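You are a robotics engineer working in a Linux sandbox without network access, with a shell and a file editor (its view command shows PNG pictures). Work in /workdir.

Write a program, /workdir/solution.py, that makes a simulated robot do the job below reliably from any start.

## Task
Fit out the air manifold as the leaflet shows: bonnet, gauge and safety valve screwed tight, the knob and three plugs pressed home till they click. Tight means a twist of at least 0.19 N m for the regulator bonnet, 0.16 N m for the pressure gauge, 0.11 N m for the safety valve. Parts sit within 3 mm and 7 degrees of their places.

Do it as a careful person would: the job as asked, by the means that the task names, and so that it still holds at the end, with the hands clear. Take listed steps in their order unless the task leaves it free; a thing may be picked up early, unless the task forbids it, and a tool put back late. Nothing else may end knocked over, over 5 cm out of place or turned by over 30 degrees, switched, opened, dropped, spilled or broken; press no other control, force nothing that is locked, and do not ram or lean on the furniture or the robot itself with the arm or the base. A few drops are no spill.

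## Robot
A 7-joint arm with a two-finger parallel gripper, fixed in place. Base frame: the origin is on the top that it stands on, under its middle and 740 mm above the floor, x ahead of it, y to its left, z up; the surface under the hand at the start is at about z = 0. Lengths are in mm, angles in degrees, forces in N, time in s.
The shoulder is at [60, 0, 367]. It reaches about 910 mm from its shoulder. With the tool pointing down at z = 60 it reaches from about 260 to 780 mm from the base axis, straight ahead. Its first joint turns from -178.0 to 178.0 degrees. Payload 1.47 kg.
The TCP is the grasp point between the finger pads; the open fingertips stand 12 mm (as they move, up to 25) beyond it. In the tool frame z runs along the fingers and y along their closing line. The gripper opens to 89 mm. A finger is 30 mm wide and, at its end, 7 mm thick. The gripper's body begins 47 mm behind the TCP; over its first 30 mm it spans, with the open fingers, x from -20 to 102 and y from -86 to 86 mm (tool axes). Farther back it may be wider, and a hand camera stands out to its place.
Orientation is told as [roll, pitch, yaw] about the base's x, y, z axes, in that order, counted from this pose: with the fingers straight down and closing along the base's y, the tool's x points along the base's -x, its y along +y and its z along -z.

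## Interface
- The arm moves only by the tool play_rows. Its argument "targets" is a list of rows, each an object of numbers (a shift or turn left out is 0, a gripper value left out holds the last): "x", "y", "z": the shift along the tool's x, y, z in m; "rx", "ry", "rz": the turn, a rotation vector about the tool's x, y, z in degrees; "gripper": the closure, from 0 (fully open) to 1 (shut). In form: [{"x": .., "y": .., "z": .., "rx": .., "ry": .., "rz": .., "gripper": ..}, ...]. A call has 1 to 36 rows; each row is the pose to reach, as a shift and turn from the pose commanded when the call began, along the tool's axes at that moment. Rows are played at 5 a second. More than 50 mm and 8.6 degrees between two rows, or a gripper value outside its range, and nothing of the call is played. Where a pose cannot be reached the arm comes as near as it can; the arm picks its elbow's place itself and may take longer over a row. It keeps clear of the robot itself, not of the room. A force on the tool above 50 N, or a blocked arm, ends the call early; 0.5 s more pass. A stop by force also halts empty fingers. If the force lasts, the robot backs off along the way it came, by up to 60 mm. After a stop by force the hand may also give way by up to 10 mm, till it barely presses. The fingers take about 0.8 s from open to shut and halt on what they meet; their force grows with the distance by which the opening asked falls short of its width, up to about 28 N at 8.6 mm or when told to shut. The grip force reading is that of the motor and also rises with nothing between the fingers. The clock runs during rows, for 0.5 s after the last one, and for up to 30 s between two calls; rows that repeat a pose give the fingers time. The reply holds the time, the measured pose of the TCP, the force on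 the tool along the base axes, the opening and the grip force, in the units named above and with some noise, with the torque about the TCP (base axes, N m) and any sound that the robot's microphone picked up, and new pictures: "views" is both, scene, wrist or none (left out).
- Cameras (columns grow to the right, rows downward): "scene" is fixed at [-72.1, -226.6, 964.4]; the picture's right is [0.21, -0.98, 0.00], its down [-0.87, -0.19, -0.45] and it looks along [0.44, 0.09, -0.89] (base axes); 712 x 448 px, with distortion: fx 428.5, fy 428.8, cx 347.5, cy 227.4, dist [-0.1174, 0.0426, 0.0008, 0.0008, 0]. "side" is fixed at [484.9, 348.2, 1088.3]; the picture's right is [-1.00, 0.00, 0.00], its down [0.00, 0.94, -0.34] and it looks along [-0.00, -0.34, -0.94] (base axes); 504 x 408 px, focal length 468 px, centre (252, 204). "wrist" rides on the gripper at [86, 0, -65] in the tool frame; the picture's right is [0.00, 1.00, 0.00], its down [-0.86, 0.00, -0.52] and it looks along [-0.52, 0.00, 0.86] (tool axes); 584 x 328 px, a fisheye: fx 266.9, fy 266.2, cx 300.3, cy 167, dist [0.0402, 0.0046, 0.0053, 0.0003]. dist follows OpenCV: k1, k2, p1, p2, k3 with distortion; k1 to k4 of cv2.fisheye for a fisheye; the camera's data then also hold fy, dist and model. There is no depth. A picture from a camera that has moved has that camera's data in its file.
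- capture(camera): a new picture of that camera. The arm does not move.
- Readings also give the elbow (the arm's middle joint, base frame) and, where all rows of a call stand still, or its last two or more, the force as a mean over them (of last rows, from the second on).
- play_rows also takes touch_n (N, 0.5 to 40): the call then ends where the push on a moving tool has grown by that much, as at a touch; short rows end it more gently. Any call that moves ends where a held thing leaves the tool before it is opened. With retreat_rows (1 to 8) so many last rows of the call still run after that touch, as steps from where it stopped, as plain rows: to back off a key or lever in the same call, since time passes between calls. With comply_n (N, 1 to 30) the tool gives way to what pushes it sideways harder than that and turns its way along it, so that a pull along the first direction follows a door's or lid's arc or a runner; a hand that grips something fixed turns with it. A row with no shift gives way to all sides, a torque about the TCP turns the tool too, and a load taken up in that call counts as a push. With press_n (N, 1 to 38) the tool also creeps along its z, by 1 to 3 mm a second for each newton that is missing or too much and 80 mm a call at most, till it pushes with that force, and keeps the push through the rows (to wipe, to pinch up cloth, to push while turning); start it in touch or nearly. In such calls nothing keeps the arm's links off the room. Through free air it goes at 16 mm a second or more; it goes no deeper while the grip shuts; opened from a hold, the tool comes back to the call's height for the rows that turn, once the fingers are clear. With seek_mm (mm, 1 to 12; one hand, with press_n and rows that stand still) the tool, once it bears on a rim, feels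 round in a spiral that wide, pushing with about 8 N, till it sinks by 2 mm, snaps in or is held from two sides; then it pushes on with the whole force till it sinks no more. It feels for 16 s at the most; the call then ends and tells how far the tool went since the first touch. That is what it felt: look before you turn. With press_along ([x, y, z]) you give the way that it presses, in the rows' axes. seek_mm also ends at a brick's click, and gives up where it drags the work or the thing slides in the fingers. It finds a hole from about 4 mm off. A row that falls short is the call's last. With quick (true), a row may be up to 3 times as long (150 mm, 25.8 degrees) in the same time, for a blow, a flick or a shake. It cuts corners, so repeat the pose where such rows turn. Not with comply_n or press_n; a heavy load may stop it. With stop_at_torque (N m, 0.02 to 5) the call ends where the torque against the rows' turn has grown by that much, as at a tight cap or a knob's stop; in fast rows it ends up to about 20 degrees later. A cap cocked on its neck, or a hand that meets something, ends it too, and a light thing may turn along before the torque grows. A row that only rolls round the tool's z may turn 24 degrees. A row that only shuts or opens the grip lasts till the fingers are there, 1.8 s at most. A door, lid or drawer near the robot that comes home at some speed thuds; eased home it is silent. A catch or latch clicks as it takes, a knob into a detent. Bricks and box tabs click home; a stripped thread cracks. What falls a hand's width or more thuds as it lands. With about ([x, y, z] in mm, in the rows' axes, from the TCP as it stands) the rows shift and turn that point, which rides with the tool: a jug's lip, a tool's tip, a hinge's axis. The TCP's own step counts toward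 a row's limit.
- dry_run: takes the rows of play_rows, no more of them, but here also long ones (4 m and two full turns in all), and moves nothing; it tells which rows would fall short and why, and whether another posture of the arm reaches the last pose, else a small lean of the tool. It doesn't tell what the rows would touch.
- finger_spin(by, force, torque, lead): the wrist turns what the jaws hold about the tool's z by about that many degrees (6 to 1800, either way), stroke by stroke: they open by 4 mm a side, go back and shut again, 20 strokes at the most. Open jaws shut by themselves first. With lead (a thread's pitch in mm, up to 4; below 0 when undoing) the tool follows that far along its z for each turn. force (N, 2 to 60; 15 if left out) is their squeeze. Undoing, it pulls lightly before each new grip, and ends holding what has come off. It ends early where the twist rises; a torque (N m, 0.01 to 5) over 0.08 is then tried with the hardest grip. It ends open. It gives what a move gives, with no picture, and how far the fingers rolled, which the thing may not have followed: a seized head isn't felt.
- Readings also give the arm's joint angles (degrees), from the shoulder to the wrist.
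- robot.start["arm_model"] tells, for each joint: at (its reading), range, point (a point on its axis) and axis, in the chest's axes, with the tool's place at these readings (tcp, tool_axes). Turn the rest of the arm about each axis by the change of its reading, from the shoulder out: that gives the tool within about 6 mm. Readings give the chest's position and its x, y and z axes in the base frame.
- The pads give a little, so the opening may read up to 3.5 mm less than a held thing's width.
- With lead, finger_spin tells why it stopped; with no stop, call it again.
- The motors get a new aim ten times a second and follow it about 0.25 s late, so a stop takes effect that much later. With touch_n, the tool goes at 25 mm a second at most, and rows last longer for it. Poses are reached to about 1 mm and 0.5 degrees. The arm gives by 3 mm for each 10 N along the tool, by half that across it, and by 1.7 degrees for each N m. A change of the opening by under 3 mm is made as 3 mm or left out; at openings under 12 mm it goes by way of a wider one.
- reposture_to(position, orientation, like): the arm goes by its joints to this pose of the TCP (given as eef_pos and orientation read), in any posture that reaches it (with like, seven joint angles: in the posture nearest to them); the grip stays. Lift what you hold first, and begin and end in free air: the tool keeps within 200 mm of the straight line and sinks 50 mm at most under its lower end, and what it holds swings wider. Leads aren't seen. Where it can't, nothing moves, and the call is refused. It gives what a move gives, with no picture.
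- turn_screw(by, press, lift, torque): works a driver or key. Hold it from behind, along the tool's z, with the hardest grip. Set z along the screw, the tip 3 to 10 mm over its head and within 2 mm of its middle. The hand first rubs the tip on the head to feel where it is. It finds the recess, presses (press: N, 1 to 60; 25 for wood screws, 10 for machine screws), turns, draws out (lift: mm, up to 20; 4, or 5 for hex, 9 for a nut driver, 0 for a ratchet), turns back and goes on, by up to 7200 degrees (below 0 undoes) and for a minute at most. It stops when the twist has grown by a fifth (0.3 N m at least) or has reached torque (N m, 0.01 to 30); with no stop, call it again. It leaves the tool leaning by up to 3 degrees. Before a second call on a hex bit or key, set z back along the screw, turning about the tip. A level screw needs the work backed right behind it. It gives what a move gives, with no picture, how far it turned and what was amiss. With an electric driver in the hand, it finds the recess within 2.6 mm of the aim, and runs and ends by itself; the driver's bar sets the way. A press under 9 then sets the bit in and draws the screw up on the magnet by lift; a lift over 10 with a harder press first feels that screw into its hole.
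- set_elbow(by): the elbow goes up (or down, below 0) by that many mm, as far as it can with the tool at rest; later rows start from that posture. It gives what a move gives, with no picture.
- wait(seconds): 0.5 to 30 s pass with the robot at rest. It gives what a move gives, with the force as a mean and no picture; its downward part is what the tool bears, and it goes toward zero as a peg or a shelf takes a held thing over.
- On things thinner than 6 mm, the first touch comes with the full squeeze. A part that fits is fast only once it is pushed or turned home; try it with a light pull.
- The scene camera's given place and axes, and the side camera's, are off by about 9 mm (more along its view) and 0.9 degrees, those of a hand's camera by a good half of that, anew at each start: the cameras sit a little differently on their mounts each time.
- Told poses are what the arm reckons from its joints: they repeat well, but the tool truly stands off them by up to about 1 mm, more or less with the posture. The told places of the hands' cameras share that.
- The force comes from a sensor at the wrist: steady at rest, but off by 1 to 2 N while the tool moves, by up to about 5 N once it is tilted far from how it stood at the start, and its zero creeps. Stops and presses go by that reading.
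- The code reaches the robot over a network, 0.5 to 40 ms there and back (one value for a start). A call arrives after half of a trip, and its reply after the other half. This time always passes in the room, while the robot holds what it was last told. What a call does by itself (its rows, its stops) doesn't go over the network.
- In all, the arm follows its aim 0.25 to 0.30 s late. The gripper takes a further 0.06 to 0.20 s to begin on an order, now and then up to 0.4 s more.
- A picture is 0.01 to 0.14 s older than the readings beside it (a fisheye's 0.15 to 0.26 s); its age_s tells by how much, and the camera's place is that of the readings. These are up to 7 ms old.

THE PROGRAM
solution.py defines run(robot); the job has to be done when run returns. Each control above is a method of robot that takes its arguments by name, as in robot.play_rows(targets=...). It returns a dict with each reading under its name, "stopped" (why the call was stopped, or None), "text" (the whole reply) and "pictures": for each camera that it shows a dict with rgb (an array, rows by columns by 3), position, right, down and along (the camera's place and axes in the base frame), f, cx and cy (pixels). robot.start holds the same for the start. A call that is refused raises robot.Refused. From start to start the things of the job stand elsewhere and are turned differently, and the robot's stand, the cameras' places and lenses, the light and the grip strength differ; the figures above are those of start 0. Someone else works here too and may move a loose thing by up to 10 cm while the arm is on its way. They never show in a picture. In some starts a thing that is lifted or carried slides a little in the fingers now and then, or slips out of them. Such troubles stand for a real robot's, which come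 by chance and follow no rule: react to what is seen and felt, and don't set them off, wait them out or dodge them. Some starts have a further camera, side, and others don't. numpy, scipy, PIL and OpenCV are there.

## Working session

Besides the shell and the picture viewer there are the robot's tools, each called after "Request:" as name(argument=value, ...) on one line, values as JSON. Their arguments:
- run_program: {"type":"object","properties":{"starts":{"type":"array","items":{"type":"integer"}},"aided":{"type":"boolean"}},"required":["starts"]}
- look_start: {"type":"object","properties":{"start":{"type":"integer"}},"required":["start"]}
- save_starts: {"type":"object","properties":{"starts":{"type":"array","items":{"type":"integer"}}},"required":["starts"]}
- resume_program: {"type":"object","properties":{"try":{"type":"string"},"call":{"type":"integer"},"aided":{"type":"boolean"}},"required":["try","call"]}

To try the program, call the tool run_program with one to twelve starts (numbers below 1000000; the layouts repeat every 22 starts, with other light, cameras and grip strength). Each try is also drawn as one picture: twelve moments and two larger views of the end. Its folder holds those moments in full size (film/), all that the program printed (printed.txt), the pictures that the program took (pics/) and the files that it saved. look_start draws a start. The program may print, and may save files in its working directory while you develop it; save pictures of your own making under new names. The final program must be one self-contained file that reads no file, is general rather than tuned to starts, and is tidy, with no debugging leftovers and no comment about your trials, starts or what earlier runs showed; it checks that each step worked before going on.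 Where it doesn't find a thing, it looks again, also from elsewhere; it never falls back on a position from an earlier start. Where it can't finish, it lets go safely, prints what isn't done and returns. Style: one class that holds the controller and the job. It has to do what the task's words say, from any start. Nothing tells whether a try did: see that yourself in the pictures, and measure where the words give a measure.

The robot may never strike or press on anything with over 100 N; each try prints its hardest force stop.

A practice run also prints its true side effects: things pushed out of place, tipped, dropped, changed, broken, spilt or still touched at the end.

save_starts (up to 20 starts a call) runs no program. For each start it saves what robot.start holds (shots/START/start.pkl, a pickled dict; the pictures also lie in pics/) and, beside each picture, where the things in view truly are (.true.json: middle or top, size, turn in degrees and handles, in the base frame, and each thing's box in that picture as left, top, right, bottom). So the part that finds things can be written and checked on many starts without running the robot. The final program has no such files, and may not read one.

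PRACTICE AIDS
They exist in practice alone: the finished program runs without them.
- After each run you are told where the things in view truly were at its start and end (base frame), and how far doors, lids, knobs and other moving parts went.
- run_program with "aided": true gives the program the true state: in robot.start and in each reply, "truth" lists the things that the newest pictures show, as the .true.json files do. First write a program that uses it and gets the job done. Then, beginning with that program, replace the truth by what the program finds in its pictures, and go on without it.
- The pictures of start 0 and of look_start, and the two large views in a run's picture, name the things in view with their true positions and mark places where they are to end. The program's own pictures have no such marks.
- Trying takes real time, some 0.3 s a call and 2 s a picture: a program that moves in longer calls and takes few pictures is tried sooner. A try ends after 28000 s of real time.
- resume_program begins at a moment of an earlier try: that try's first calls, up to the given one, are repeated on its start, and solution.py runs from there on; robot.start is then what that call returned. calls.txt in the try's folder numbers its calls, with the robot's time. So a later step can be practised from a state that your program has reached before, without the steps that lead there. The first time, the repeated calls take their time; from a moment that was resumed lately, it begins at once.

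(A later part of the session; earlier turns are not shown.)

View /workdir/runs/034_start93/film.png

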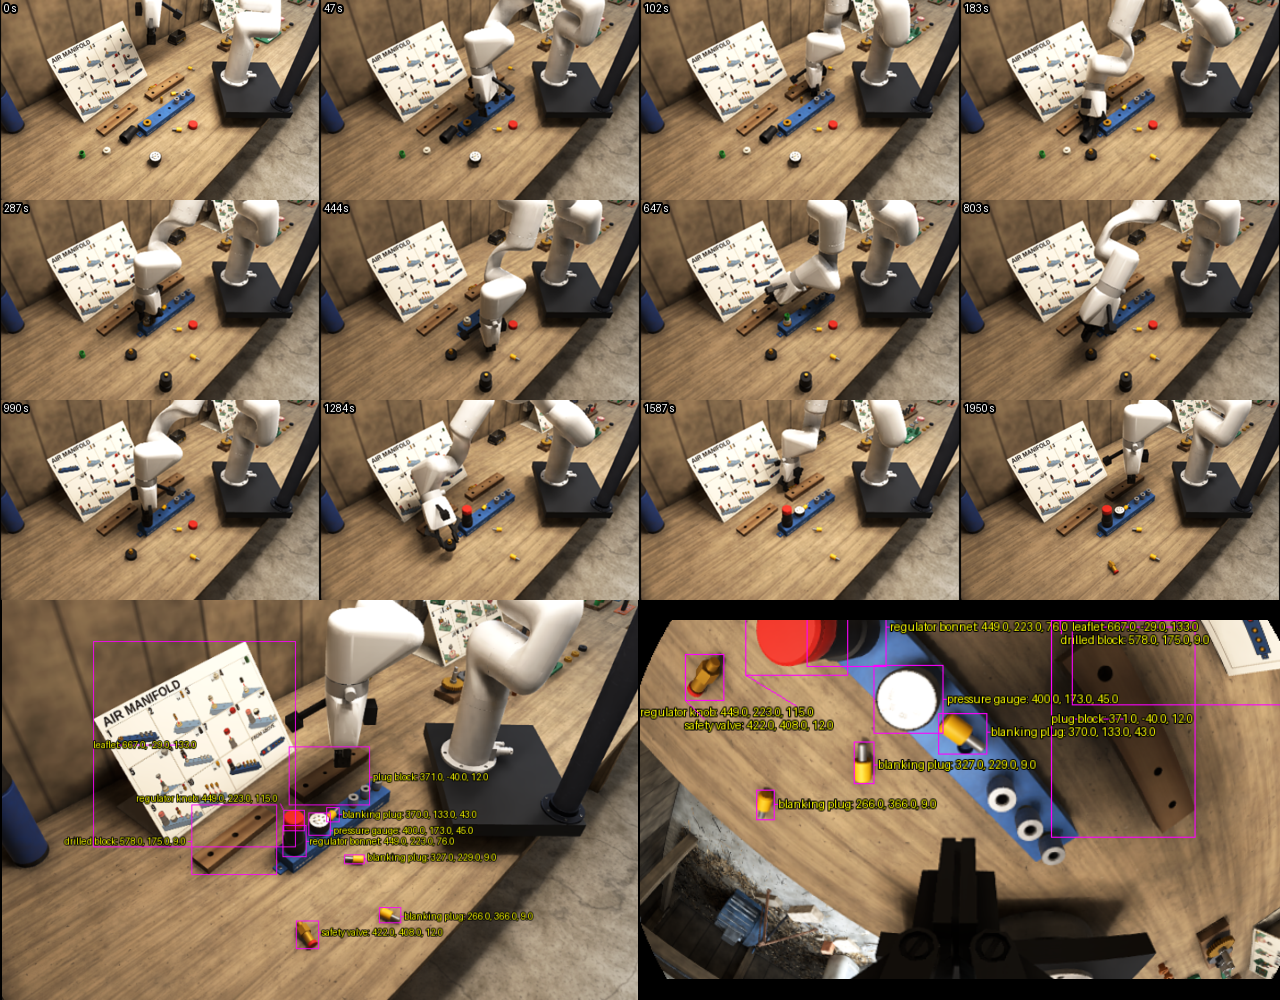

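```bash
cd /workdir; cat src/b_kit.py src/c_vision.py
```

```text
# ---------------------------------------------------------------------------------- the kit

# The manifold's frame: its origin is on the bench under the regulator boss, x runs along the body.
BODY_LENGTH, BODY_WIDTH, BODY_TOP, BODY_MIDDLE = 305, 54, 34, 122
BOSS_TOP, FITTING_TOP = 46, 62
GAUGE_PORT, VALVE_PORT, FITTINGS = 70, 130, (175, 215, 255)
# Round edges of the manifold as (x, z, radius).
RIMS = np.array([(0, BOSS_TOP, 16.4), (0, BOSS_TOP, 6.8), (GAUGE_PORT, BODY_TOP, 6.8), (VALVE_PORT, BODY_TOP, 6.8)]
                + [(x, FITTING_TOP, 11.2) for x in FITTINGS])

# Each part as round sections (from, to, radius, paint) along its axis, from its foot as it is fitted.
SECTIONS = {
    "poppet": [(0, 36, 6, "yellow")],
    "piston": [(0, 16, 14, "light"), (16, 26, 6, "light")],
    "spring": [(0, 28, 10, "green")],
    "seat": [(0, 9, 6.3, "grey"), (9, 18, 12, "grey")],
    "bonnet": [(0, 31, 22.3, "dark"), (31, 72, 19, "dark"), (72, 84, 5.7, "yellow")],
    "knob": [(0, 20, 19.5, "red")],
    "gauge": [(0, 10, 6, "yellow"), (10, 21, 8, "yellow"), (21, 40.5, 22, "dark"), (40.5, 41, 20.5, "light")],
    "valve": [(0, 10, 6, "yellow"), (10, 26.5, 11.5, "yellow"), (26.5, 46, 8, "yellow"), (46, 52, 9.5, "red")],
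    "plug": [(0, 16, 4, "grey"), (16, 39, 9, "yellow")],
}
# How the parts can come to rest: the rise of the axis above the level.
RESTS = {"poppet": (90, 0), "piston": (90, 0), "spring": (90, 0), "seat": (90, -90, 34), "bonnet": (-5, 90),
         "knob": (90, 0), "gauge": (90, 37, 0, -90), "valve": (-4,), "plug": (0, -90)}
# The paints by which parts are found: the smallest patch in square mm, and what it may be.
TELLTALES = {"grey": (260, ("seat", "piston", "gauge", "bonnet")), "green": (100, ("spring",)),
             "red": (450, ("knob",)), "yellow": (65, ("poppet", "plug", "valve"))}
# The sections by which each part may be held.
HOLDS = {"poppet": (0,), "piston": (0,), "spring": (0,), "seat": (1, 0), "bonnet": (1,), "knob": (0,),
         "gauge": (2,), "valve": (1,), "plug": (1,)}
# The height of each part's foot where it misses its place, where it has gone in, and where it is home.
FEET = {"poppet": (46, 22, 22), "piston": (58, 46, 46), "spring": (72, 62, 62), "seat": (90, 81, 81),
        "bonnet": (46, 39, 34.5), "knob": (118.5, 106.5, 105.3), "gauge": (34, 30, 24), "valve": (34, 30, 24),
        "plug": (62, 51, 45.5)}
# The leaflet's steps, each with its place along the manifold.
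STEPS = [(kind, 0) for kind in ("poppet", "piston", "spring", "seat", "bonnet", "knob")] \
    + [("gauge", GAUGE_PORT), ("valve", VALVE_PORT)] + [("plug", x) for x in FITTINGS]
STACKED, PRESSED = ("poppet", "piston", "spring", "seat"), ("knob", "plug")
# The twist in N m at which each screwed part is tight, and the threads' pitch.
TIGHT, PITCH = {"bonnet": 0.19, "gauge": 0.16, "valve": 0.11}, 1.5
# The growing pushes on a pressed part till it clicks: the force in N, and for how many rows it is held.
PUSHES = ((15, 4), (26, 7), (31, 7), (37, 12))
# These cannot be stood up for a new grip, so they go in from a slanted one.
SLENDER = ("valve", "plug")
# Where a part is tried round the middle of its place, nearest first.
PROBES = sorted((1.25 * (a * heading(0) + b * heading(60)) for a in range(-3, 4) for b in range(-3, 4) if abs(a + b) < 4),
                key=lambda offset: (np.linalg.norm(offset).round(1), bearing(offset) % 120, bearing(offset)))
BLOCK_SIZES = ((230, 50, 24), (200, 50, 18))
LEAFLET_WIDTH, LEAFLET_DEPTH, LEAFLET_HEIGHT = 420, 193, 266
# The kit's stretch of the bench in the manifold's frame: x from and to, y from and to towards the leaflet.
KIT_X, KIT_Y = (-460, 585), (-300, 345)


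def length_of(kind):
    return SECTIONS[kind][-1][1]


def paint_of(kind):
    return next(paint for paint, (_, kinds) in TELLTALES.items() if kind in kinds)


def part_at(kind, middle, axis):
    return Record(kind=kind, middle=np.array(middle, float), axis=np.array(axis, float), match=0.0, sight=0.0, views=[])


def along(part, height):
    """The point on a part's axis so far from its foot."""
    return part.middle + part.axis * (height - length_of(part.kind) / 2)


def standing(kind, foot):
    return part_at(kind, foot + UP * length_of(kind) / 2, UP)


def resting(kind, spot, yaw, rise):
    """The part at rest on the bench with its middle over a spot."""
    axis = heading(yaw) * np.cos(np.radians(rise)) + UP * np.sin(np.radians(rise))
    low = min((end - length_of(kind) / 2) * axis[2] - radius * np.cos(np.radians(rise))
              for *ends, radius, _ in SECTIONS[kind] for end in ends)
    return part_at(kind, [spot[0], spot[1], -low], axis)


def part_solids(part):
    axes = frame_along(part.axis).ravel()
    return [np.r_[along(part, (a + b) / 2), radius, radius, (b - a) / 2, 1, axes] for a, b, radius, _ in SECTIONS[part.kind]]


def part_shapes(part):
    """The part's faces as (outline, paint); steep pale faces take on the bench's colour, so they count apart."""
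    ring, shapes = RING @ frame_along(part.axis)[:, :2].T, []
    for a, b, radius, paint in SECTIONS[part.kind]:
        ends = np.array([along(part, a) + radius * ring, along(part, b) + radius * ring])
        if paint not in ("grey", "light") or b - a < 1 or radius < 5:
            shapes.append((np.vstack(ends), paint))
            continue
        shapes.append((np.vstack(ends), "shaded"))
        if abs(part.axis[2]) > 0.45:
            shapes.append((ends[int(part.axis[2] > 0)], paint))
        if (ring[:, 2] > 0.5).sum() > 1:
            shapes.append((np.vstack(ends[:, ring[:, 2] > 0.5]), paint))
    return shapes


def block_solid(size, x, y, yaw):
    return box([x, y, size[2] / 2], size, turn(UP, yaw))


def block_shapes(block):
    return [(piece, "brown") for piece in outlines(block)]


def leaflet_face(x, y, yaw):
    """The printed face, given the middle of its lower edge and the way in which it leans back."""
    slope = LEAFLET_DEPTH * heading(yaw) + LEAFLET_HEIGHT * UP
    axes = np.column_stack([heading(yaw - 90), unit(slope), np.cross(heading(yaw - 90), unit(slope))])
    return box([x, y, 0] + slope / 2, [LEAFLET_WIDTH, np.linalg.norm(slope), 2], axes)


# ---------------------------------------------------------------------------------- pictures

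def project(view, points):
    """Pixels of points in a view."""
    local = (points - view.origin) @ view.axes
    out, k = np.hypot(local[..., 0], local[..., 1]) + 1e-9, view.dist
    angle = np.arctan2(out, local[..., 2])
    if view.fisheye:
        radius = angle * (1 + k[0] * angle ** 2 + k[1] * angle ** 4 + k[2] * angle ** 6 + k[3] * angle ** 8)
    else:
        slope = np.tan(np.minimum(angle, 1.0))
        radius = slope * (1 + k[0] * slope ** 2 + k[1] * slope ** 4)
    return local[..., :2] * (np.minimum(radius, 9) / out)[..., None] * view.focal + view.centre


def rays(view, pixels):
    """Directions in which a view's pixels look."""
    flat, k = (pixels - view.centre) / view.focal, view.dist
    radius = np.linalg.norm(flat, axis=-1) + 1e-9
    t = radius
    for _ in range(8):
        t = radius / (1 + k[0] * t ** 2 + k[1] * t ** 4 + view.fisheye * (k[2] * t ** 6 + k[3] * t ** 8))
    angle = t if view.fisheye else np.arctan(t)
    return np.concatenate([flat * (np.sin(angle) / radius)[..., None], np.cos(angle)[..., None]], -1) @ view.axes.T


def on_level(view, pixels, height):
    """Where a view's pixels meet the level plane at this height."""
    ways = rays(view, pixels)
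    return view.origin + ways * ((height - view.origin[2]) / np.minimum(ways[..., 2:], -1e-3))


def sample(image, pixels):
    """An image's values at pixels, zero outside it."""
    return map_coordinates(image, [pixels[..., 1], pixels[..., 0]], order=1)


def shadow_of(view, solids, margin=0):
    """The pixels that the solids cover."""
    mask = np.zeros(view.rgb.shape[:2], np.uint8)
    for solid in solids:
        pieces = outlines(solid)
        offsets = pieces - view.origin
        ahead = offsets @ view.axes[:, 2] > 0.1 * np.linalg.norm(offsets, axis=-1)
        for pixels, shown in zip(np.round(project(view, pieces)).astype(np.int32), ahead):
            if shown.sum() > 2:
                cv2.fillConvexPoly(mask, cv2.convexHull(pixels[shown]), 1)
    return cv2.dilate(mask, np.ones((2 * margin + 1,) * 2, np.uint8)) > 0


def hidden_pixels(view, margin):
    """The pixels that show the robot itself, or lie outside the lens."""
    line = forward(view.joints)[2]
    solids = STAND + [COLUMN, rod(line[0], line[1], 70)]
    position, axes = view.tool
    for (low, high), side in itertools.product(finger_boxes(view.opening), ([1, 1, 1], [1, -1, 1])):
        solids.append(box(position + axes @ (np.add(low, high) / 2 * side), np.subtract(high, low), axes))
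    rows, columns = np.indices(view.rgb.shape[:2])
    outside = view.fisheye & (np.hypot(columns - view.centre[0], rows - view.centre[1]) > 1.1 * view.focal[0])
    return shadow_of(view, solids, margin) | outside


def tones(view):
    """Per pixel: log brightness, log red over green and log green over blue, against the bench's."""
    rgb = cv2.GaussianBlur(view.rgb.astype(np.float32), (0, 0), 0.6) + 3
    tone = np.log(np.stack([rgb.mean(2), rgb[..., 0] / rgb[..., 1], rgb[..., 1] / rgb[..., 2]], -1))
    rows, columns = np.indices(tone.shape[:2])[:, ::4, ::4]
    spots = on_level(view, np.stack([columns, rows], -1), 0)
    coarse = tone[::4, ::4]
    near = ~view.hidden[::4, ::4] & (np.linalg.norm(spots - [400, 0, 0], axis=-1) < 600)
    brown = near & (coarse[..., 1] > 0.04) & (coarse[..., 2] > 0.04) & (coarse[..., 1:].sum(-1) > 0.25)
    tone -= np.median(coarse[brown] if brown.sum() > 100 else coarse.reshape(-1, 3), axis=0)
    for darkest, blurs in [(-9, (40, 50, 50)), (-1.1, (14, 24, 24)), (-0.7, (10, 16, 16))]:
        wooden = np.exp(-0.5 * (cv2.blur(tone[..., 1:], (3, 3)) ** 2).sum(-1) / 0.045 ** 2) \
            * ~view.hidden * (tone[..., 0] > darkest)
        for channel, blur in enumerate(blurs):
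            tone[..., channel] -= cv2.GaussianBlur(tone[..., channel] * wooden, (0, 0), blur) \
                / (cv2.GaussianBlur(wooden, (0, 0), blur) + 0.03)
    return tone


def paints(view):
    """For each paint, how much each pixel speaks for it (up to 1) or against it (down to -1)."""
    bright, red, yellow = np.moveaxis(tones(view), -1, 0)
    warm = red + yellow
    grey = np.minimum.reduce([(0.1 * np.abs(bright).clip(0, 0.7) - warm - 0.17) / 0.08, (warm + 0.8) / 0.1,
                              (0.3 - np.abs(red - yellow - 0.08)) / 0.1])
    maps = {"yellow": np.minimum((yellow - 0.36) / 0.2, (0.45 - np.abs(red - 0.1)) / 0.1),
            "red": (red - 0.45) / 0.25, "green": np.minimum((-red - 0.25) / 0.15, (yellow - red - 0.4) / 0.2),
            "blue": (-warm - 0.85) / 0.25, "grey": grey, "shaded": grey.clip(-0.25),
            "light": np.minimum(grey, (bright + 0.2) / 0.2),
            "dark": np.maximum(np.minimum(grey, (0.6 - bright) / 0.3), (-bright - 0.6) / 0.2),
            "brown": np.minimum.reduce([(warm - 0.11) / 0.07, (0.55 - warm) / 0.1, (0.2 - np.abs(red - yellow)) / 0.05])}
    return {paint: values.clip(-1, 1) * ~view.hidden for paint, values in maps.items()}


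def draw(view, shapes, corner, size, zoom):
    """Which of the shapes, counted from 1, each pixel of an enlarged window shows."""
    canvas = np.zeros(size, np.uint8)
    for index in np.argsort([-np.linalg.norm(points.mean(0) - view.origin) for points, _ in shapes]):
        pixels = (project(view, shapes[index][0]) - corner + 0.5) * zoom - 0.5
        cv2.fillConvexPoly(canvas, cv2.convexHull(np.round(pixels * 16).astype(np.int32)), int(index) + 1, shift=4)
    return canvas


def scorer(views, middle, reach, zoom=3):
    """A function that tells how many square mm of these views shapes near a point explain."""
    windows = []
    for view in views:
        scale = view.focal[0] / np.linalg.norm(middle - view.origin)
        centre, half = project(view, middle), int(1.25 * reach * scale) + 3
        corner, side = np.round(centre) - half, int(2 * half * zoom)
        warp = np.c_[np.eye(2) / zoom, corner + 0.5 / zoom - 0.5]
        maps = {paint: cv2.warpAffine(values, warp, (side, side), flags=cv2.INTER_LINEAR | cv2.WARP_INVERSE_MAP)
                for paint, values in view.paints.items()}
        windows.append((view, corner, (side, side), maps, 1 / (scale * zoom) ** 2 / len(views)))

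    def score(shapes, share=False):
        total = area = 0.0
        for view, corner, size, maps, weight in windows:
            canvas = draw(view, shapes, corner, size, zoom)
            for index, (_, paint) in enumerate(shapes):
                total += weight * maps[paint][canvas == index + 1].sum()
            area += weight * np.count_nonzero(canvas)
        return total / max(area, 1e-9) if share else total

    return score


def climb(score, start, steps):
    """The nearby values with the best score, and that score."""
    simplex = np.vstack([start, start + np.diag(steps)])
    result = minimize(lambda values: -score(values), start, method="Nelder-Mead",
                      options={"initial_simplex": simplex, "xatol": 0.1, "fatol": 0.5, "maxfev": 60 * len(start)})
    return result.x, -result.fun


def reach_of(kinds):
    return max(map(length_of, kinds)) * 0.75 + 15


def bulk_of(part):
    return np.average([solid[:3] for solid in part_solids(part)], 0,
                      [(b - a) * radius ** 2 for a, b, radius, _ in SECTIONS[part.kind]])


def fit_resting(kinds, views, spot):
    """Of the kinds, given with their odds, the one and the pose that best explain what the last view shows at spot."""
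    rough, fine = scorer(views, spot, reach_of(kinds), 1.5), scorer(views, spot, reach_of(kinds))
    pixel, trials, fits = project(views[-1], spot), [], []
    for kind in kinds:
        for rise in RESTS[kind]:
            guesses = []
            for yaw in range(0, 360, 20) if abs(rise) < 90 else [0]:
                part = resting(kind, spot, yaw, rise)
                place = on_level(views[-1], pixel, bulk_of(part)[2]) + part.middle - bulk_of(part)
                guesses.append((rough(part_shapes(resting(kind, place, yaw, rise))), kind, rise, *place[:2], yaw))
            trials += [max(guesses)] + [guess for guess in guesses if abs(guess[-1] - max(guesses)[-1]) == 180]
    for _, kind, rise, *start in sorted(trials, key=lambda trial: trial[0] * (1 + 0.3 * (trial[2] == RESTS[trial[1]][0])))[-5:]:
        free = 2 if abs(rise) == 90 else 3
        values, score = climb(lambda v: fine(part_shapes(resting(kind, v, v[-1], rise))), start[:free], [2, 2, 8][:free])
        part = resting(kind, values, values[-1], rise)
        part.score = score * kinds[kind] * (1.03 if rise == RESTS[kind][0] else 1)
        part.match = fine(part_shapes(part), True)
        fits.append(part)
    return max(fits, key=lambda part: part.score)


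def fit_freely(kinds, views, spot):
    """Like fit_resting, from two views or more, for a part that may lean or be up on something."""
    paint = paint_of(next(iter(kinds)))
    line = np.array([on_level(views[-1], project(views[-1], spot), height) for height in range(4, 110, 2)])
    evidence = sum(sample(cv2.GaussianBlur(view.paints[paint], (0, 0), 5), project(view, line)) for view in views[:-1])
    place = line[np.argmax(evidence - line[:, 2] / 1000)]
    rough, fine = scorer(views, place, reach_of(kinds), 1.5), scorer(views, place, reach_of(kinds))
    ways = [UP, -UP] + [unit(heading(yaw) + slope * UP) for yaw in range(0, 360, 30) for slope in (-0.6, 0, 0.6)]
    trials = [part_at(kind, place - bulk_of(part_at(kind, np.zeros(3), way)), way) for kind in kinds for way in ways]
    fits = []
    for trial in sorted(trials, key=lambda part: rough(part_shapes(part)))[-3:]:
        frame = frame_along(trial.axis)

        def posed(values):
            return part_at(trial.kind, values[:3], unit(frame @ [values[3] / 50, values[4] / 50, 1]))

        values, score = climb(lambda v: fine(part_shapes(posed(v))), np.r_[trial.middle, 0, 0], [2, 2, 3, 8, 8])
        part = posed(values)
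        part.score, part.match = score * kinds[part.kind], fine(part_shapes(part), True)
        fits.append(part)
    return max(fits, key=lambda part: part.score)


def bore_shown(views, knob, end):
    """How much the views speak for the knob's dark bore being at this end of its axis, 1 or -1."""
    middle, ring = knob.middle + end * knob.axis * length_of("knob") / 2, RING @ frame_along(knob.axis)[:, :2].T
    total = 0.0
    for view in views:
        if end * knob.axis @ unit(view.origin - middle) > 0.2:
            face, bore = (np.median(sample(view.rgb[..., 0] + 8.0, project(view, middle + radius * ring))) for radius in (12, 3))
            total += np.log(face / bore) - 0.22
    return total


def fit_leaflet(views, places):
    """The leaflet's (x, y, yaw) that best covers white and is bordered by the bench, and that score."""
    across, up = np.meshgrid(np.linspace(-1, 1, 41), np.linspace(-1, 1, 21))
    edge = np.linspace(-1, 1, 30)
    inside = np.c_[across.ravel(), up.ravel(), np.zeros(across.size)]
    border = np.r_[np.c_[edge, -np.ones(30)], np.c_[np.ones(30), edge], np.c_[-np.ones(30), edge]]
    outward = np.repeat([[0, -1], [1, 0], [-1, 0]], 30, 0)
    whites = [cv2.blur(view.paints["light"], (3, 3)) for view in views]

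    def score(place):
        face = leaflet_face(*place)
        bands = [np.c_[border * face[3:5] + outward * offset, np.zeros(90)] for offset in (-25, -12, -4, 4, 12, 25)]
        points = face[:3] + np.vstack([inside * face[3:6]] + bands) @ face[7:].reshape(3, 3).T
        white = np.mean([sample(image, project(view, points)) for view, image in zip(views, whites)], 0)
        steps = white[len(inside):].reshape(2, 3, 3, 30).mean((1, 3))
        return 1000 * (white[:len(inside)].mean() + 2 * (steps[0] - steps[1]).sum())

    return max((climb(score, np.array(place), [15, 15, 4]) for place in sorted(places, key=score)[-3:]),
               key=lambda result: result[1])


def fit_blocks(views, middle):
    """The wooden blocks that these views show round a point."""
    grid, places = level_grid(middle, 510, 5.0, 16), []
    pixels = [project(view, grid) for view in views]
    weights = [sample((~view.hidden).astype(np.float32), at) * (300 / np.linalg.norm(grid - view.origin, axis=-1)) ** 4
               for view, at in zip(views, pixels)]
    evidence = sum(weight * sample(view.paints["brown"], at) for view, at, weight in zip(views, pixels, weights))
    evidence /= sum(weights) + 0.2
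    taken = STAND
    for _ in BLOCK_SIZES:
        evidence[clearance(grid.reshape(-1, 3), taken).reshape(evidence.shape) < 8] = -1
        place, yaw = find_slab(evidence, grid, *np.mean(BLOCK_SIZES, 0)[:2])[1:]
        taken = [block_solid(BLOCK_SIZES[-1], *place[:2], yaw)]
        clearest = np.argsort([-weight[clearance(grid.reshape(-1, 3), taken).reshape(weight.shape) < 25].min()
                               for weight in weights])[:4]
        score = scorer([views[index] for index in clearest], place, 150, 1.5)
        places.append([climb(lambda v: score(block_shapes(block_solid(size, *v))), np.r_[place[:2], yaw], [4, 4, 2])
                       for size in BLOCK_SIZES])
    if places[0][1][1] + places[1][0][1] > places[0][0][1] + places[1][1][1]:
        places.reverse()
    return [block_solid(size, *fits[index][0]) for index, (size, fits) in enumerate(zip(BLOCK_SIZES, places))]


def has_moved(views, block):
    return scorer(views, block[:3], 150, 1.5)(block_shapes(block)) < 0


def patches(view, paint, smallest):
    """Where on the bench the view shows patches of a paint of at least so many square mm, largest first."""
    mask = (view.paints[paint] > 0).astype(np.uint8)
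    mask = cv2.morphologyEx(mask, cv2.MORPH_CLOSE if paint == "green" else cv2.MORPH_OPEN, np.ones((3, 3), np.uint8))
    _, _, stats, centres = cv2.connectedComponentsWithStats(mask)
    spots = on_level(view, centres[1:], 15)
    areas = stats[1:, cv2.CC_STAT_AREA] * (np.linalg.norm(spots - view.origin, axis=1) / view.focal[0]) ** 2
    return [spots[index] for index in np.argsort(-areas) if smallest < areas[index] < 7000]


def without(view, gone, behind=False):
    """The view with no evidence in some pixels, and with none against a paint in some others."""
    kept = {paint: np.where(behind, values.clip(0), values) * ~gone for paint, values in view.paints.items()}
    return Record(**{**vars(view), "paints": kept, "hidden": view.hidden | gone})


def sight(view, part):
    """How well a view shows a part's place: 1 for all of it from 200 mm above."""
    points = np.vstack([shape for shape, _ in part_shapes(part)])
    way = view.origin - part.middle
    shown = sample((~view.hidden).astype(np.float32), project(view, points)).mean()
    return shown ** 3 * 200 / np.linalg.norm(way) * unit(way)[2]


def match(view, part):
    """How much of a part's outline has the right paint in a view, from -1 to 1."""
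    return scorer([view], part.middle, reach_of([part.kind]))(part_shapes(part), True)


def level_grid(middle, reach, step, height):
    line = np.arange(-reach, reach + step / 2, step)
    x, y = np.meshgrid(middle[0] + line, middle[1] + line)
    return np.stack([x, y, np.full_like(x, height)], -1)


def find_slab(evidence, grid, length, width):
    """The rectangle with most evidence inside and least around it: (score up to 1, middle, yaw)."""
    step = grid[0, 1, 0] - grid[0, 0, 0]
    offsets = level_grid([0, 0], step * np.ceil((length / 2 + 25) / step), step, 0)
    best = (-np.inf, None, None)
    for yaw in np.arange(0, 180, 2.0):
        beyond = np.maximum(np.abs(offsets @ heading(yaw)) - length / 2, np.abs(offsets @ heading(yaw + 90)) - width / 2)
        inside = np.clip(0.5 - beyond / step, 0, 1)
        around = np.clip(0.5 - (beyond - 20) / step, 0, 1) - inside
        kernel = (inside / inside.sum() - around / around.sum()) / 2
        scores = cv2.filter2D(evidence.astype(np.float32), -1, kernel.astype(np.float32), borderType=cv2.BORDER_CONSTANT)
        at = np.unravel_index(scores.argmax(), scores.shape)
        if scores[at] > best[0]:
            best = (float(scores[at]), grid[at] * [1, 1, 0], yaw)
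    return best


def rim_points(origin, yaw, count=36):
    """Points round each of the manifold's rims."""
    ring = np.array([heading(angle) for angle in np.arange(0, 360, 360 / count)])
    return origin + (RIMS[:, :1] * heading(yaw) + RIMS[:, 1:2] * UP)[:, None] + RIMS[:, 2, None, None] * ring


def rim_normals(pixels):
    along = np.roll(pixels, -1, 1) - np.roll(pixels, 1, 1)
    return along[..., ::-1] * [1, -1] / np.linalg.norm(along, axis=-1, keepdims=True)


def match_rims(view, pixels, reach):
    """The shifted and scaled copy of the rims' pixels that lies best on edges of the picture."""
    image = cv2.GaussianBlur(np.log(view.rgb.astype(np.float32) + 20), (0, 0), 1.2)
    slopes = np.stack([cv2.Sobel(image, -1, 1, 0), cv2.Sobel(image, -1, 0, 1)], -1) * ~view.hidden[..., None, None]
    angles = np.arange(8) * np.pi / 8
    edges = np.minimum(np.linalg.norm(slopes @ np.array([np.cos(angles), np.sin(angles)]), axis=2), 1.5)
    edges = np.pad(edges - np.roll(edges, 4, -1), ((1, 1), (1, 1), (0, 0)))
    normals = rim_normals(pixels).reshape(-1, 2)
    facing = np.round(np.arctan2(normals[:, 1], normals[:, 0]) * 8 / np.pi).astype(int) % 8
    shifts = level_grid([0, 0], reach, 1.0, 0)[..., :2].reshape(-1, 1, 2)
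    best = (-np.inf, None)
    for scale in np.arange(0.92, 1.081, 0.01):
        trial = view.centre + (pixels.reshape(-1, 2) - view.centre) * scale + shifts
        at = np.clip(np.round(trial).astype(int) + 1, 0, np.array(edges.shape[1::-1]) - 1)
        scores = edges[at[..., 1], at[..., 0], facing].mean(1)
        if scores.max() > best[0]:
            best = (scores.max(), trial[scores.argmax()].reshape(pixels.shape))
    return best[1]


def snap_rims(view, pixels, reach):
    """The nearest strong edges across the rims: (their pixels, the normals, which ones were seen)."""
    image = cv2.GaussianBlur(view.rgb.astype(np.float32), (0, 0), 0.6)
    normals, steps = rim_normals(pixels), np.arange(-reach - 0.5, reach + 0.51, 0.125)
    across = pixels[..., None, :] + normals[..., None, :] * steps[:, None]
    colours = np.stack([sample(image[..., channel], across) for channel in range(3)], -1)
    jumps = np.linalg.norm(colours[..., 8:, :] - colours[..., :-8, :], axis=-1) * np.exp(-0.3 * (steps[4:-4] / reach) ** 2)
    at = jumps.argmax(-1)
    in_view = (sample((~view.hidden).astype(np.float32), pixels) > 0.99).all(1, keepdims=True)
    seen = in_view & (jumps.max(-1) > 8) & (at > 0) & (at < jumps.shape[-1] - 1)
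    return pixels + normals * steps[4:-4][at][..., None], normals, seen
```

```bash
cd /workdir; cat src/cc_grips.py src/d_motion.py
```

```text
# ---------------------------------------------------------------------------------- grips

def pad_spot(down, bite, width, share=0.5):
    """A point part way along the pad's level section so far above its lowest corner, in the tool frame."""
    across, deep = unit([abs(down[0]) + 1e-9, down[2]])
    reach = share * min(30, bite / across)
    return np.array([np.copysign(15 - reach, down[0]), 0, fingertip(width) - (bite - reach * across) / deep])


def contact_length(held, start, end, width):
    """How much of a stretch of a held part's axis lies well between the pads."""
    x, _, z = along(held, np.arange(start + 0.25, end, 0.5)[:, None]).T
    return 0.5 * np.count_nonzero((np.abs(x) < 14.3) & (z < fingertip(width) - 0.7) & (z > fingertip(width) - 34))


def grips_across(part):
    """Ways to hold a part by its sides: the tool's axes, the part in the tool frame, and a cost."""
    side = unit(np.cross(part.axis, UP)) if abs(part.axis[2]) < 0.9999 else EY
    frame = np.column_stack([np.cross(side, -part.axis), side, -part.axis])
    balance = (bulk_of(part) - along(part, 0)) @ part.axis
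    for spin, slant in itertools.product(range(0, 360, 15), range(-170, 181, 10)):
        axes = frame @ turn(UP, spin) @ turn(EY, slant)
        down, axis = -axes[2], axes.T @ part.axis
        if down[2] < 0.45:
            continue
        for start, end, radius, _ in (SECTIONS[part.kind][index] for index in HOLDS[part.kind]):
            for height in np.arange(start - 10, end + 11, 2 if end - start < 30 else 3):
                room = along(part, height)[2] - 1.6 - abs(down[1]) * (radius + 11)
                bite = min(7 + 4 * np.hypot(*part.axis[:2]), np.floor(2 * room / np.hypot(down[0], down[2])) / 2)
                if bite < 3:
                    continue
                spot = pad_spot(down, bite, 2 * radius, 0.75 if part.axis[2] < -0.9 else 0.5)
                held = part_at(part.kind, spot + axis * (length_of(part.kind) / 2 - height), axis)
                contact = contact_length(held, start, end, 2 * radius)
                if contact >= 4:
                    cost = 0.3 * np.degrees(np.arccos(min(1, down[2]))) + 40 * abs(down[1]) + 3 * max(0, 6 - bite) \
                        + 7 * max(0, min(10, 0.75 * (end - start)) - contact) + 0.5 * max(0, 20 - contact) \
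                        + 2 * max(0, 3 - room + bite) * abs(part.axis[2]) + 0.1 * (end - height) \
                        + 0.5 * np.linalg.norm(np.cross(part.axis, UP)) * abs(height - balance)
                    yield Record(axes=axes, held=held, width=2 * radius, slant=slant, cost=cost)


def grips_lengthwise(part):
    """Ways to hold a lying part by its ends, for one that lies too close beside something."""
    if abs(part.axis[2]) > 0.6 or length_of(part.kind) > FULL_OPENING - 20:
        return
    outline = np.vstack([shape for shape, _ in part_shapes(part)]) - part.middle
    for side, skew, pitch in itertools.product((90, -90), range(-35, 36, 7), (0, 20, -20, 40)):
        axes = tool_axes(bearing(part.axis) + side + skew, pitch)
        low, high = outline[np.argmin(outline @ axes[:, 1])], outline[np.argmax(outline @ axes[:, 1])]
        width = np.ceil((high - low) @ axes[:, 1])
        for shift in range(-10, 11, 2) if pitch == 0 else [0]:
            spot = pad_spot(-axes[2], min(part.middle[2] - 2, 11), width) + shift * EX - (low + high) @ axes[:, 1] / 2 * EY
            held = part_at(part.kind, spot, axes.T @ part.axis)
            ends = max(abs(along(held, end)[0]) for end in (0, length_of(part.kind)))
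            if ends < 14.5:
                yield Record(axes=axes, held=held, width=width, slant=None, cost=35 + 0.5 * (abs(pitch) + abs(skew)) + ends)


def clear_of_hand(grip):
    """Whether a held part touches the hand nowhere but at the pads."""
    points, on_finger = closing_points(grip.width, 10)
    return (clearance(points, part_solids(grip.held)) > np.where(on_finger, -0.05, 4)).all()


def pitches_for(grip, rise):
    """The tool's axes, short of a turn about the vertical, that give a held part this rise."""
    if grip.slant is None:
        return [grip.axes] if abs(rise) < 45 else []
    pitches = {grip.slant + side * (90 - rise) for side in (1, -1)}
    return [tool_axes(0, pitch) for pitch in pitches if abs(pitch) < 63]



class ManifoldFitter:
    """Controls the arm and fits out the manifold. A step that fails raises RuntimeError."""

    def __init__(self, robot):
        self.robot = robot
        self.read(robot.start)
        self.position, self.axes = self.measured
        picture = robot.start["pictures"]["wrist"]
        camera = self.picture_axes(picture)
        self.told_mount = camera.T @ (picture["position"] - self.position), self.axes.T @ camera
        self.mount_error = np.zeros(6)
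        self.origin = self.yaw = None
        self.side = None
        self.leaflet, self.bounds, self.blocks, self.loose, self.fitted = [], [], [], [], []
        self.done = 0
        self.hold = self.way_out = self.way_back = None
        self.views, self.bad_grips, self.bumps = [], [], []

    # ------------------------------------------------------------------------------ moving

    def read(self, reply):
        self.reply = reply
        self.measured = (np.array(reply["eef_pos"], float),
                         Rotation.from_euler("xyz", reply["orientation"], degrees=True).as_matrix() @ POINTING_DOWN)
        self.joints = np.array(reply["joint angles"], float)
        self.opening = float(reply["grip_width"])
        return reply

    def rows_to(self, poses):
        rows = []
        for position, axes in poses:
            values = np.r_[self.axes.T @ (position - self.position) / 1000, turn_vector(self.axes.T @ axes)]
            rows.append(dict(zip(("x", "y", "z", "rx", "ry", "rz"), values.tolist())))
        return rows

    def play(self, poses, opening=None, **options):
        """Plays one row for each pose and tells why it stopped."""
        rows = self.rows_to(poses)
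        if opening is not None:
            rows[0]["gripper"] = closure(opening)
        return self.send(rows, *poses[-1], **options)

    def send(self, rows, position, axes, **options):
        """Plays rows that end at this pose, keeps track of the commanded pose and tells why it stopped."""
        try:
            stopped = self.read(self.robot.play_rows(targets=rows, **options))["stopped"] or ""
        except self.robot.Refused as refusal:
            raise RuntimeError(refusal) from refusal
        if "on the row's line" in stopped:
            way = unit(position - self.position)
            self.position, self.axes = self.position + way * (way @ (self.measured[0] - self.position)), axes
        elif stopped:
            self.position, self.axes = self.measured
        elif np.linalg.norm(self.measured[0] - position) > 15 or "out of reach" in self.reply["text"] \
                or "would meet" in self.reply["text"]:
            self.position, self.axes = self.measured
            raise RuntimeError("the arm fell short")
        else:
            self.position, self.axes = position, axes
        return stopped

    def line_to(self, position, axes, step):
        swing = turn_vector(self.axes.T @ axes)
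        count = int(max(1, np.ceil(np.linalg.norm(position - self.position) / step), np.ceil(np.linalg.norm(swing) / 8)))
        return [(self.position + (position - self.position) * part,
                 self.axes @ Rotation.from_rotvec(swing * part, degrees=True).as_matrix())
                for part in np.arange(1, count + 1) / count]

    def move(self, position, axes=None, step=30, opening=None):
        """Goes in a straight line through free air."""
        poses = self.line_to(position, self.axes if axes is None else axes, step)
        for first in range(0, len(poses), 36):
            stopped = self.play(poses[first:first + 36], opening)
            if stopped:
                raise RuntimeError(stopped)

    def feel(self, position, force, step=5):
        """Goes slowly in a straight line and tells whether it touched something on the way."""
        stopped = self.play(self.line_to(position, self.axes, step)[:36], touch_n=force)
        if stopped and "as much as was asked" not in stopped:
            raise RuntimeError(stopped)
        return bool(stopped)

    def grip(self, opening):
        self.play([(self.position, self.axes)], opening)

    def solids(self, but=None):
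        """Everything known to stand on the bench; all below the leaflet's top till that is found."""
        if not self.leaflet:
            return STAND + [box([0, 0, 0], [4000, 4000, 2 * LEAFLET_HEIGHT])]
        parts = [solid for part in self.loose + self.fitted if part is not but for solid in part_solids(part)]
        return STAND + self.manifold_solids() + self.leaflet + self.bounds + self.blocks + self.bumps + parts

    def manifold_solids(self):
        axes = turn(UP, self.yaw)
        return [box(self.at(BODY_MIDDLE, 0, BODY_TOP / 2), [BODY_LENGTH, BODY_WIDTH, BODY_TOP], axes),
                box(self.at(BODY_MIDDLE, 0, 5), [BODY_LENGTH + 44, 22, 10], axes)] + \
            [rod(self.at(x, 0, 0), self.at(x, 0, z), radius) for x, z, radius in RIMS[[0, 4, 5, 6]]]

    def at(self, x, y, z):
        """A point given in the manifold's frame."""
        return self.origin + turn(UP, self.yaw) @ np.array([x, y, z], float)

    def free_air(self, joints, solids):
        """The least room round the arm, the hand and what it holds in this posture."""
        position, axes, _ = forward(joints)
        points = hand_points(round(self.opening), 10)[0]
        if self.hold:
            points = np.vstack([points] + [shape[::2] for shape, _ in part_shapes(self.hold.held)])
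        points = position + points @ axes.T
        return min(points[:, 2].min(), clearance(points, solids).min(), arm_gap(joints, points, solids))

    def route_to(self, goal):
        """Postures, from the present one to the goal, between which the joints can turn in step."""
        solids, start = self.solids(), self.joints
        ends = [(end, self.free_air(end, solids) - 3) for end in (start, goal)]

        @functools.lru_cache(maxsize=None)
        def clear(a, b, room=22, widening=0.33):
            line = np.linspace(a, b, int(np.abs(np.subtract(b, a)).max() / 2.5) + 3)[1:]
            return all(self.free_air(joints, solids)
                       >= min([room] + [gap + widening * np.abs(joints - end).max() for end, gap in ends])
                       for joints in itertools.chain(line[::5], line))

        def escapes(joints):
            position, axes, _ = forward(joints)
            lifted = [other for way in (UP, -axes[:, 2]) for length in (60, 150)
                      for other in postures(position + way * length, axes) if np.abs(other - joints).max() < 60]
            hubs = [np.array([bearing(position), lean, 0, bend, 0, 180 - lean - bend, joints[6]])
                    for lean, bend in ((-5, 105), (-35, 120))]
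            return [[]] + [[other] for other in lifted] \
                + [[joints + share * (hub - joints)] for hub in hubs for share in (0.3, 0.6, 1)] \
                + [[other, hub] for other in lifted[:1] + lifted[-1:] for hub in hubs]

        routes = [[start, *out, *back[::-1], goal] for out, back in itertools.product(escapes(start), escapes(goal))]
        for route in sorted(routes, key=lambda route: (np.abs(np.diff(route, axis=0))[:, :6].max(1) + 15).sum()):
            legs = [(tuple(a), tuple(b)) for a, b in zip(route, route[1:])]
            if all(clear(*leg) for leg in [legs[0], legs[-1], *legs]):
                return route
        return random_route(start, goal, lambda a, b: clear(tuple(a), tuple(b), 17, 0.12))

    def travel(self, route):
        """Follows a route of postures."""
        for a, b in zip(route, route[1:]):
            legs = int(np.ceil(np.abs((b - a) / [60, 60, 60, 60, 100, 100, 120]).max()))
            for joints in np.linspace(a, b, max(legs, 1) + 1)[1:]:
                self.reposture(joints)

    def reposture(self, joints, halvings=2):
        """Goes to a posture; where that is refused, in shorter legs and at last in a straight line."""
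        position, axes, _ = forward(joints)
        orientation = Rotation.from_matrix(axes @ POINTING_DOWN).as_euler("xyz", degrees=True)
        try:
            reply = self.robot.reposture_to(position=position.tolist(), orientation=orientation.tolist(),
                                            like=joints.tolist())
        except self.robot.Refused:
            if np.abs(joints - self.joints).max() < 20 or not halvings:
                return self.move(position, axes)
            self.reposture((self.joints + joints) / 2, halvings - 1)
            return self.reposture(joints, halvings - 1)
        self.position, self.axes = position, axes
        if self.read(reply)["stopped"]:
            self.position, self.axes = self.measured
            raise RuntimeError(reply["stopped"])

    def effort(self, joints):
        """How far and how awkward a posture is, in degrees."""
        return np.abs((joints - self.joints) * [1, 1, 0, 1, 1, 1, 0.7]).max() + self.strain(joints)

    @staticmethod
    def strain(joints):
        return max(0, abs(joints[4]) - 90) + 2 * max(0, 15 - abs(joints[5])) + 2 * max(0, abs(joints[6]) - 155) \
            + 2 * max(0, 30 - joints[3]) + 2 * max(0, joints[3] - 165) + 20 * (joints[5] < 0) + 0.4 * abs(joints[2])

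    # ------------------------------------------------------------------------------ looking

    @staticmethod
    def picture_axes(picture):
        return Rotation.from_matrix(np.column_stack([picture[key] for key in ("right", "down", "along")])).as_matrix()

    def aim(self, view, mount_error):
        """Sets a hand camera's view to where the camera truly was."""
        view.origin = view.told[0] + view.told[1] @ mount_error[:3]
        view.axes = view.told[1] @ cv2.Rodrigues(np.radians(mount_error[3:]))[0]

    def make_view(self, picture, on_hand):
        axes = self.picture_axes(picture)
        view = Record(rgb=np.asarray(picture["rgb"]), origin=np.array(picture["position"], float), axes=axes,
                      focal=np.array([picture["f"], picture.get("fy", picture["f"])]),
                      centre=np.array([picture["cx"], picture["cy"]]), dist=picture.get("dist", np.zeros(5)),
                      fisheye=picture.get("model") == "fisheye",
                      tool=self.measured, joints=self.joints, opening=self.opening)
        if on_hand:
            view.told = self.measured[0] + axes @ self.told_mount[0], axes
            self.aim(view, self.mount_error)
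        view.hidden = hidden_pixels(view, 4 if self.mount_error.any() or not on_hand else 22)
        view.paints = paints(view)
        return view

    def snap(self):
        """Takes a picture with the hand camera once the arm is at rest."""
        self.read(self.robot.wait(seconds=0.5))
        view = self.make_view(self.robot.capture(camera="wrist")["pictures"]["wrist"], True)
        if not self.blocks:
            self.views.append(view)
        return view

    def look(self, target, distance, lean=0, towards=None, spin=None, half_turns=True):
        """A view of a point, leaning about so far towards one bearing and spun to another; None if there is no way."""
        solids, options = self.solids(), []
        screens = STAND + [COLUMN] + self.leaflet + [solid for part in self.fitted for solid in part_solids(part)]
        offset, mount = self.told_mount[0] + self.mount_error[:3], self.told_mount[1]
        for tilt, way, roll, extra in itertools.product((0, 15, 30, 45), range(0, 360, 45), range(0, 360, 30), (0, 60, 130)):
            if tilt == 0 and way:
                continue
            along = turn(heading(way - 90), tilt) @ -UP
            down = unit(heading(roll + (spin or 0)) - along * (along @ heading(roll + (spin or 0))))
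            camera = np.column_stack([np.cross(down, along), down, along])
            wished = turn(heading((towards or 0) - 90), lean) @ -UP
            period = 180 if half_turns else 360
            cost = 5 * np.degrees(np.arccos(min(1, along @ wished))) + 2 * extra \
                + (0 if spin is None else 3 * min(roll % period, -roll % period))
            options.append((cost, target - along * (distance + extra) - camera @ offset, camera @ mount.T, along))
        options.sort(key=lambda option: option[0])
        found = []
        for cost, position, axes, along in options:
            if found and cost > min(found, key=lambda entry: entry[0])[0]:
                break
            sight = target - along * np.linspace(40, distance, 12)[:, None]
            for joints in postures(position, axes):
                if self.free_air(joints, solids) > 20 and clearance(sight, screens).min() > 5:
                    found.append((cost + self.effort(joints), joints))
        for _, joints in sorted(found, key=lambda entry: entry[0])[:6]:
            route = self.route_to(joints)
            if route:
                with contextlib.suppress(RuntimeError):
                    self.travel(route)
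                    return self.snap()
        return None

    def find_manifold(self):
        """Finds the blue body from above, and which of its ends has the brass boss."""
        views = [self.make_view(picture, name == "wrist") for name, picture in self.robot.start["pictures"].items()]
        grid = level_grid([350, 0], 650, 6.0, BODY_TOP)
        evidence = np.sum([sample(view.paints["blue"], project(view, grid)).clip(-0.3, 1) for view in views], 0)
        first = find_slab(evidence.clip(-1, 1), grid, BODY_LENGTH, BODY_WIDTH)[1:]
        self.move(self.position + UP * max(10, LEAFLET_HEIGHT + 70 - self.position[2]), opening=FULL_OPENING)
        for middle, yaw in [first] + [(450 * heading(way), way + 90) for way in (0, 45, -45, 90, -90)]:
            for _ in range(3):
                view = self.look(middle, 430, spin=yaw + 90)
                if not view:
                    break
                grid = level_grid(middle, 330, 3.0, BODY_TOP - 6)
                score, seen, yaw = find_slab(sample(view.paints["blue"], project(view, grid)), grid, BODY_LENGTH, BODY_WIDTH)
                if score < 0.25:
                    break
                settled, middle = np.linalg.norm(seen - middle) < 90, seen
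                if settled and score > 0.5:
                    ends = [level_grid(middle + BODY_MIDDLE * heading(yaw + end), 15, 2.0, BOSS_TOP) for end in (180, 0)]
                    brass = [np.percentile(sample(tones(view)[..., 2], project(view, end)), 80) for end in ends]
                    self.yaw = yaw + 180 * (brass[1] > brass[0])
                    self.origin = middle - BODY_MIDDLE * heading(self.yaw)
                    return
        raise RuntimeError("the manifold was not found")

    def adjust(self, marks, softness):
        """Fits the camera's mounting and the manifold's place to marks; returns their median miss."""
        def misses(values):
            points = rim_points(values[6:9], values[9])
            terms = [values[:3] / 7, values[3:6] / 0.5, values[8:9] * 3]
            for view, pixels, normals, seen in marks:
                self.aim(view, values[:6])
                terms.append(((project(view, points) - pixels) * normals).sum(-1)[seen] / softness)
            return np.concatenate(terms)

        def loss(squares):
            soft = np.array([np.log1p(squares), 1 / (1 + squares), -1 / (1 + squares) ** 2]) * 0.2
            soft[:, :7] = [squares[:7], np.ones(7), np.zeros(7)]
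            return soft

        result = least_squares(misses, np.r_[self.mount_error, self.origin, self.yaw], loss=loss)
        self.mount_error, self.origin, self.yaw = result.x[:6], result.x[6:9], result.x[9]
        for view in self.views:
            self.aim(view, self.mount_error)
        return np.median(np.abs(result.fun[7:])) * softness

    def calibrate_on(self, views):
        """Calibrates on these views of the manifold; returns the rims' median miss in pixels."""
        marks = []
        for view in views:
            pixels = match_rims(view, project(view, rim_points(self.origin, self.yaw)), 24)
            marks.append((view, *snap_rims(view, pixels, 2.5)))
            self.adjust(marks, 1.5)
        for reach in (4, 2.5, 1.5, 1.5):
            points = rim_points(self.origin, self.yaw)
            miss = self.adjust([(view, *snap_rims(view, project(view, points), reach)) for view in views], reach / 4)
        for view in self.views:
            view.hidden = hidden_pixels(view, 4)
        return miss

    def calibrate(self):
        """Looks at the manifold from several sides to learn its place and the camera's mounting."""
        views = []
        for distance in (215, 250):
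            for x, lean, towards, spin in [(122, 0, 0, 90), (122, 0, 0, -90), (215, 15, 0, 0), (215, 30, 90, -90),
                                           (122, 30, -90, 90), (30, 30, 180, 180), (30, 0, 0, 30)]:
                views.append(self.look(self.at(x, 0, 45), distance, lean, self.yaw + towards, self.yaw + spin, False))
            views = list(filter(None, views))
            if len(views) > 3 and self.calibrate_on(views) < 0.5:
                return
        raise RuntimeError("the hand camera could not be calibrated")
```

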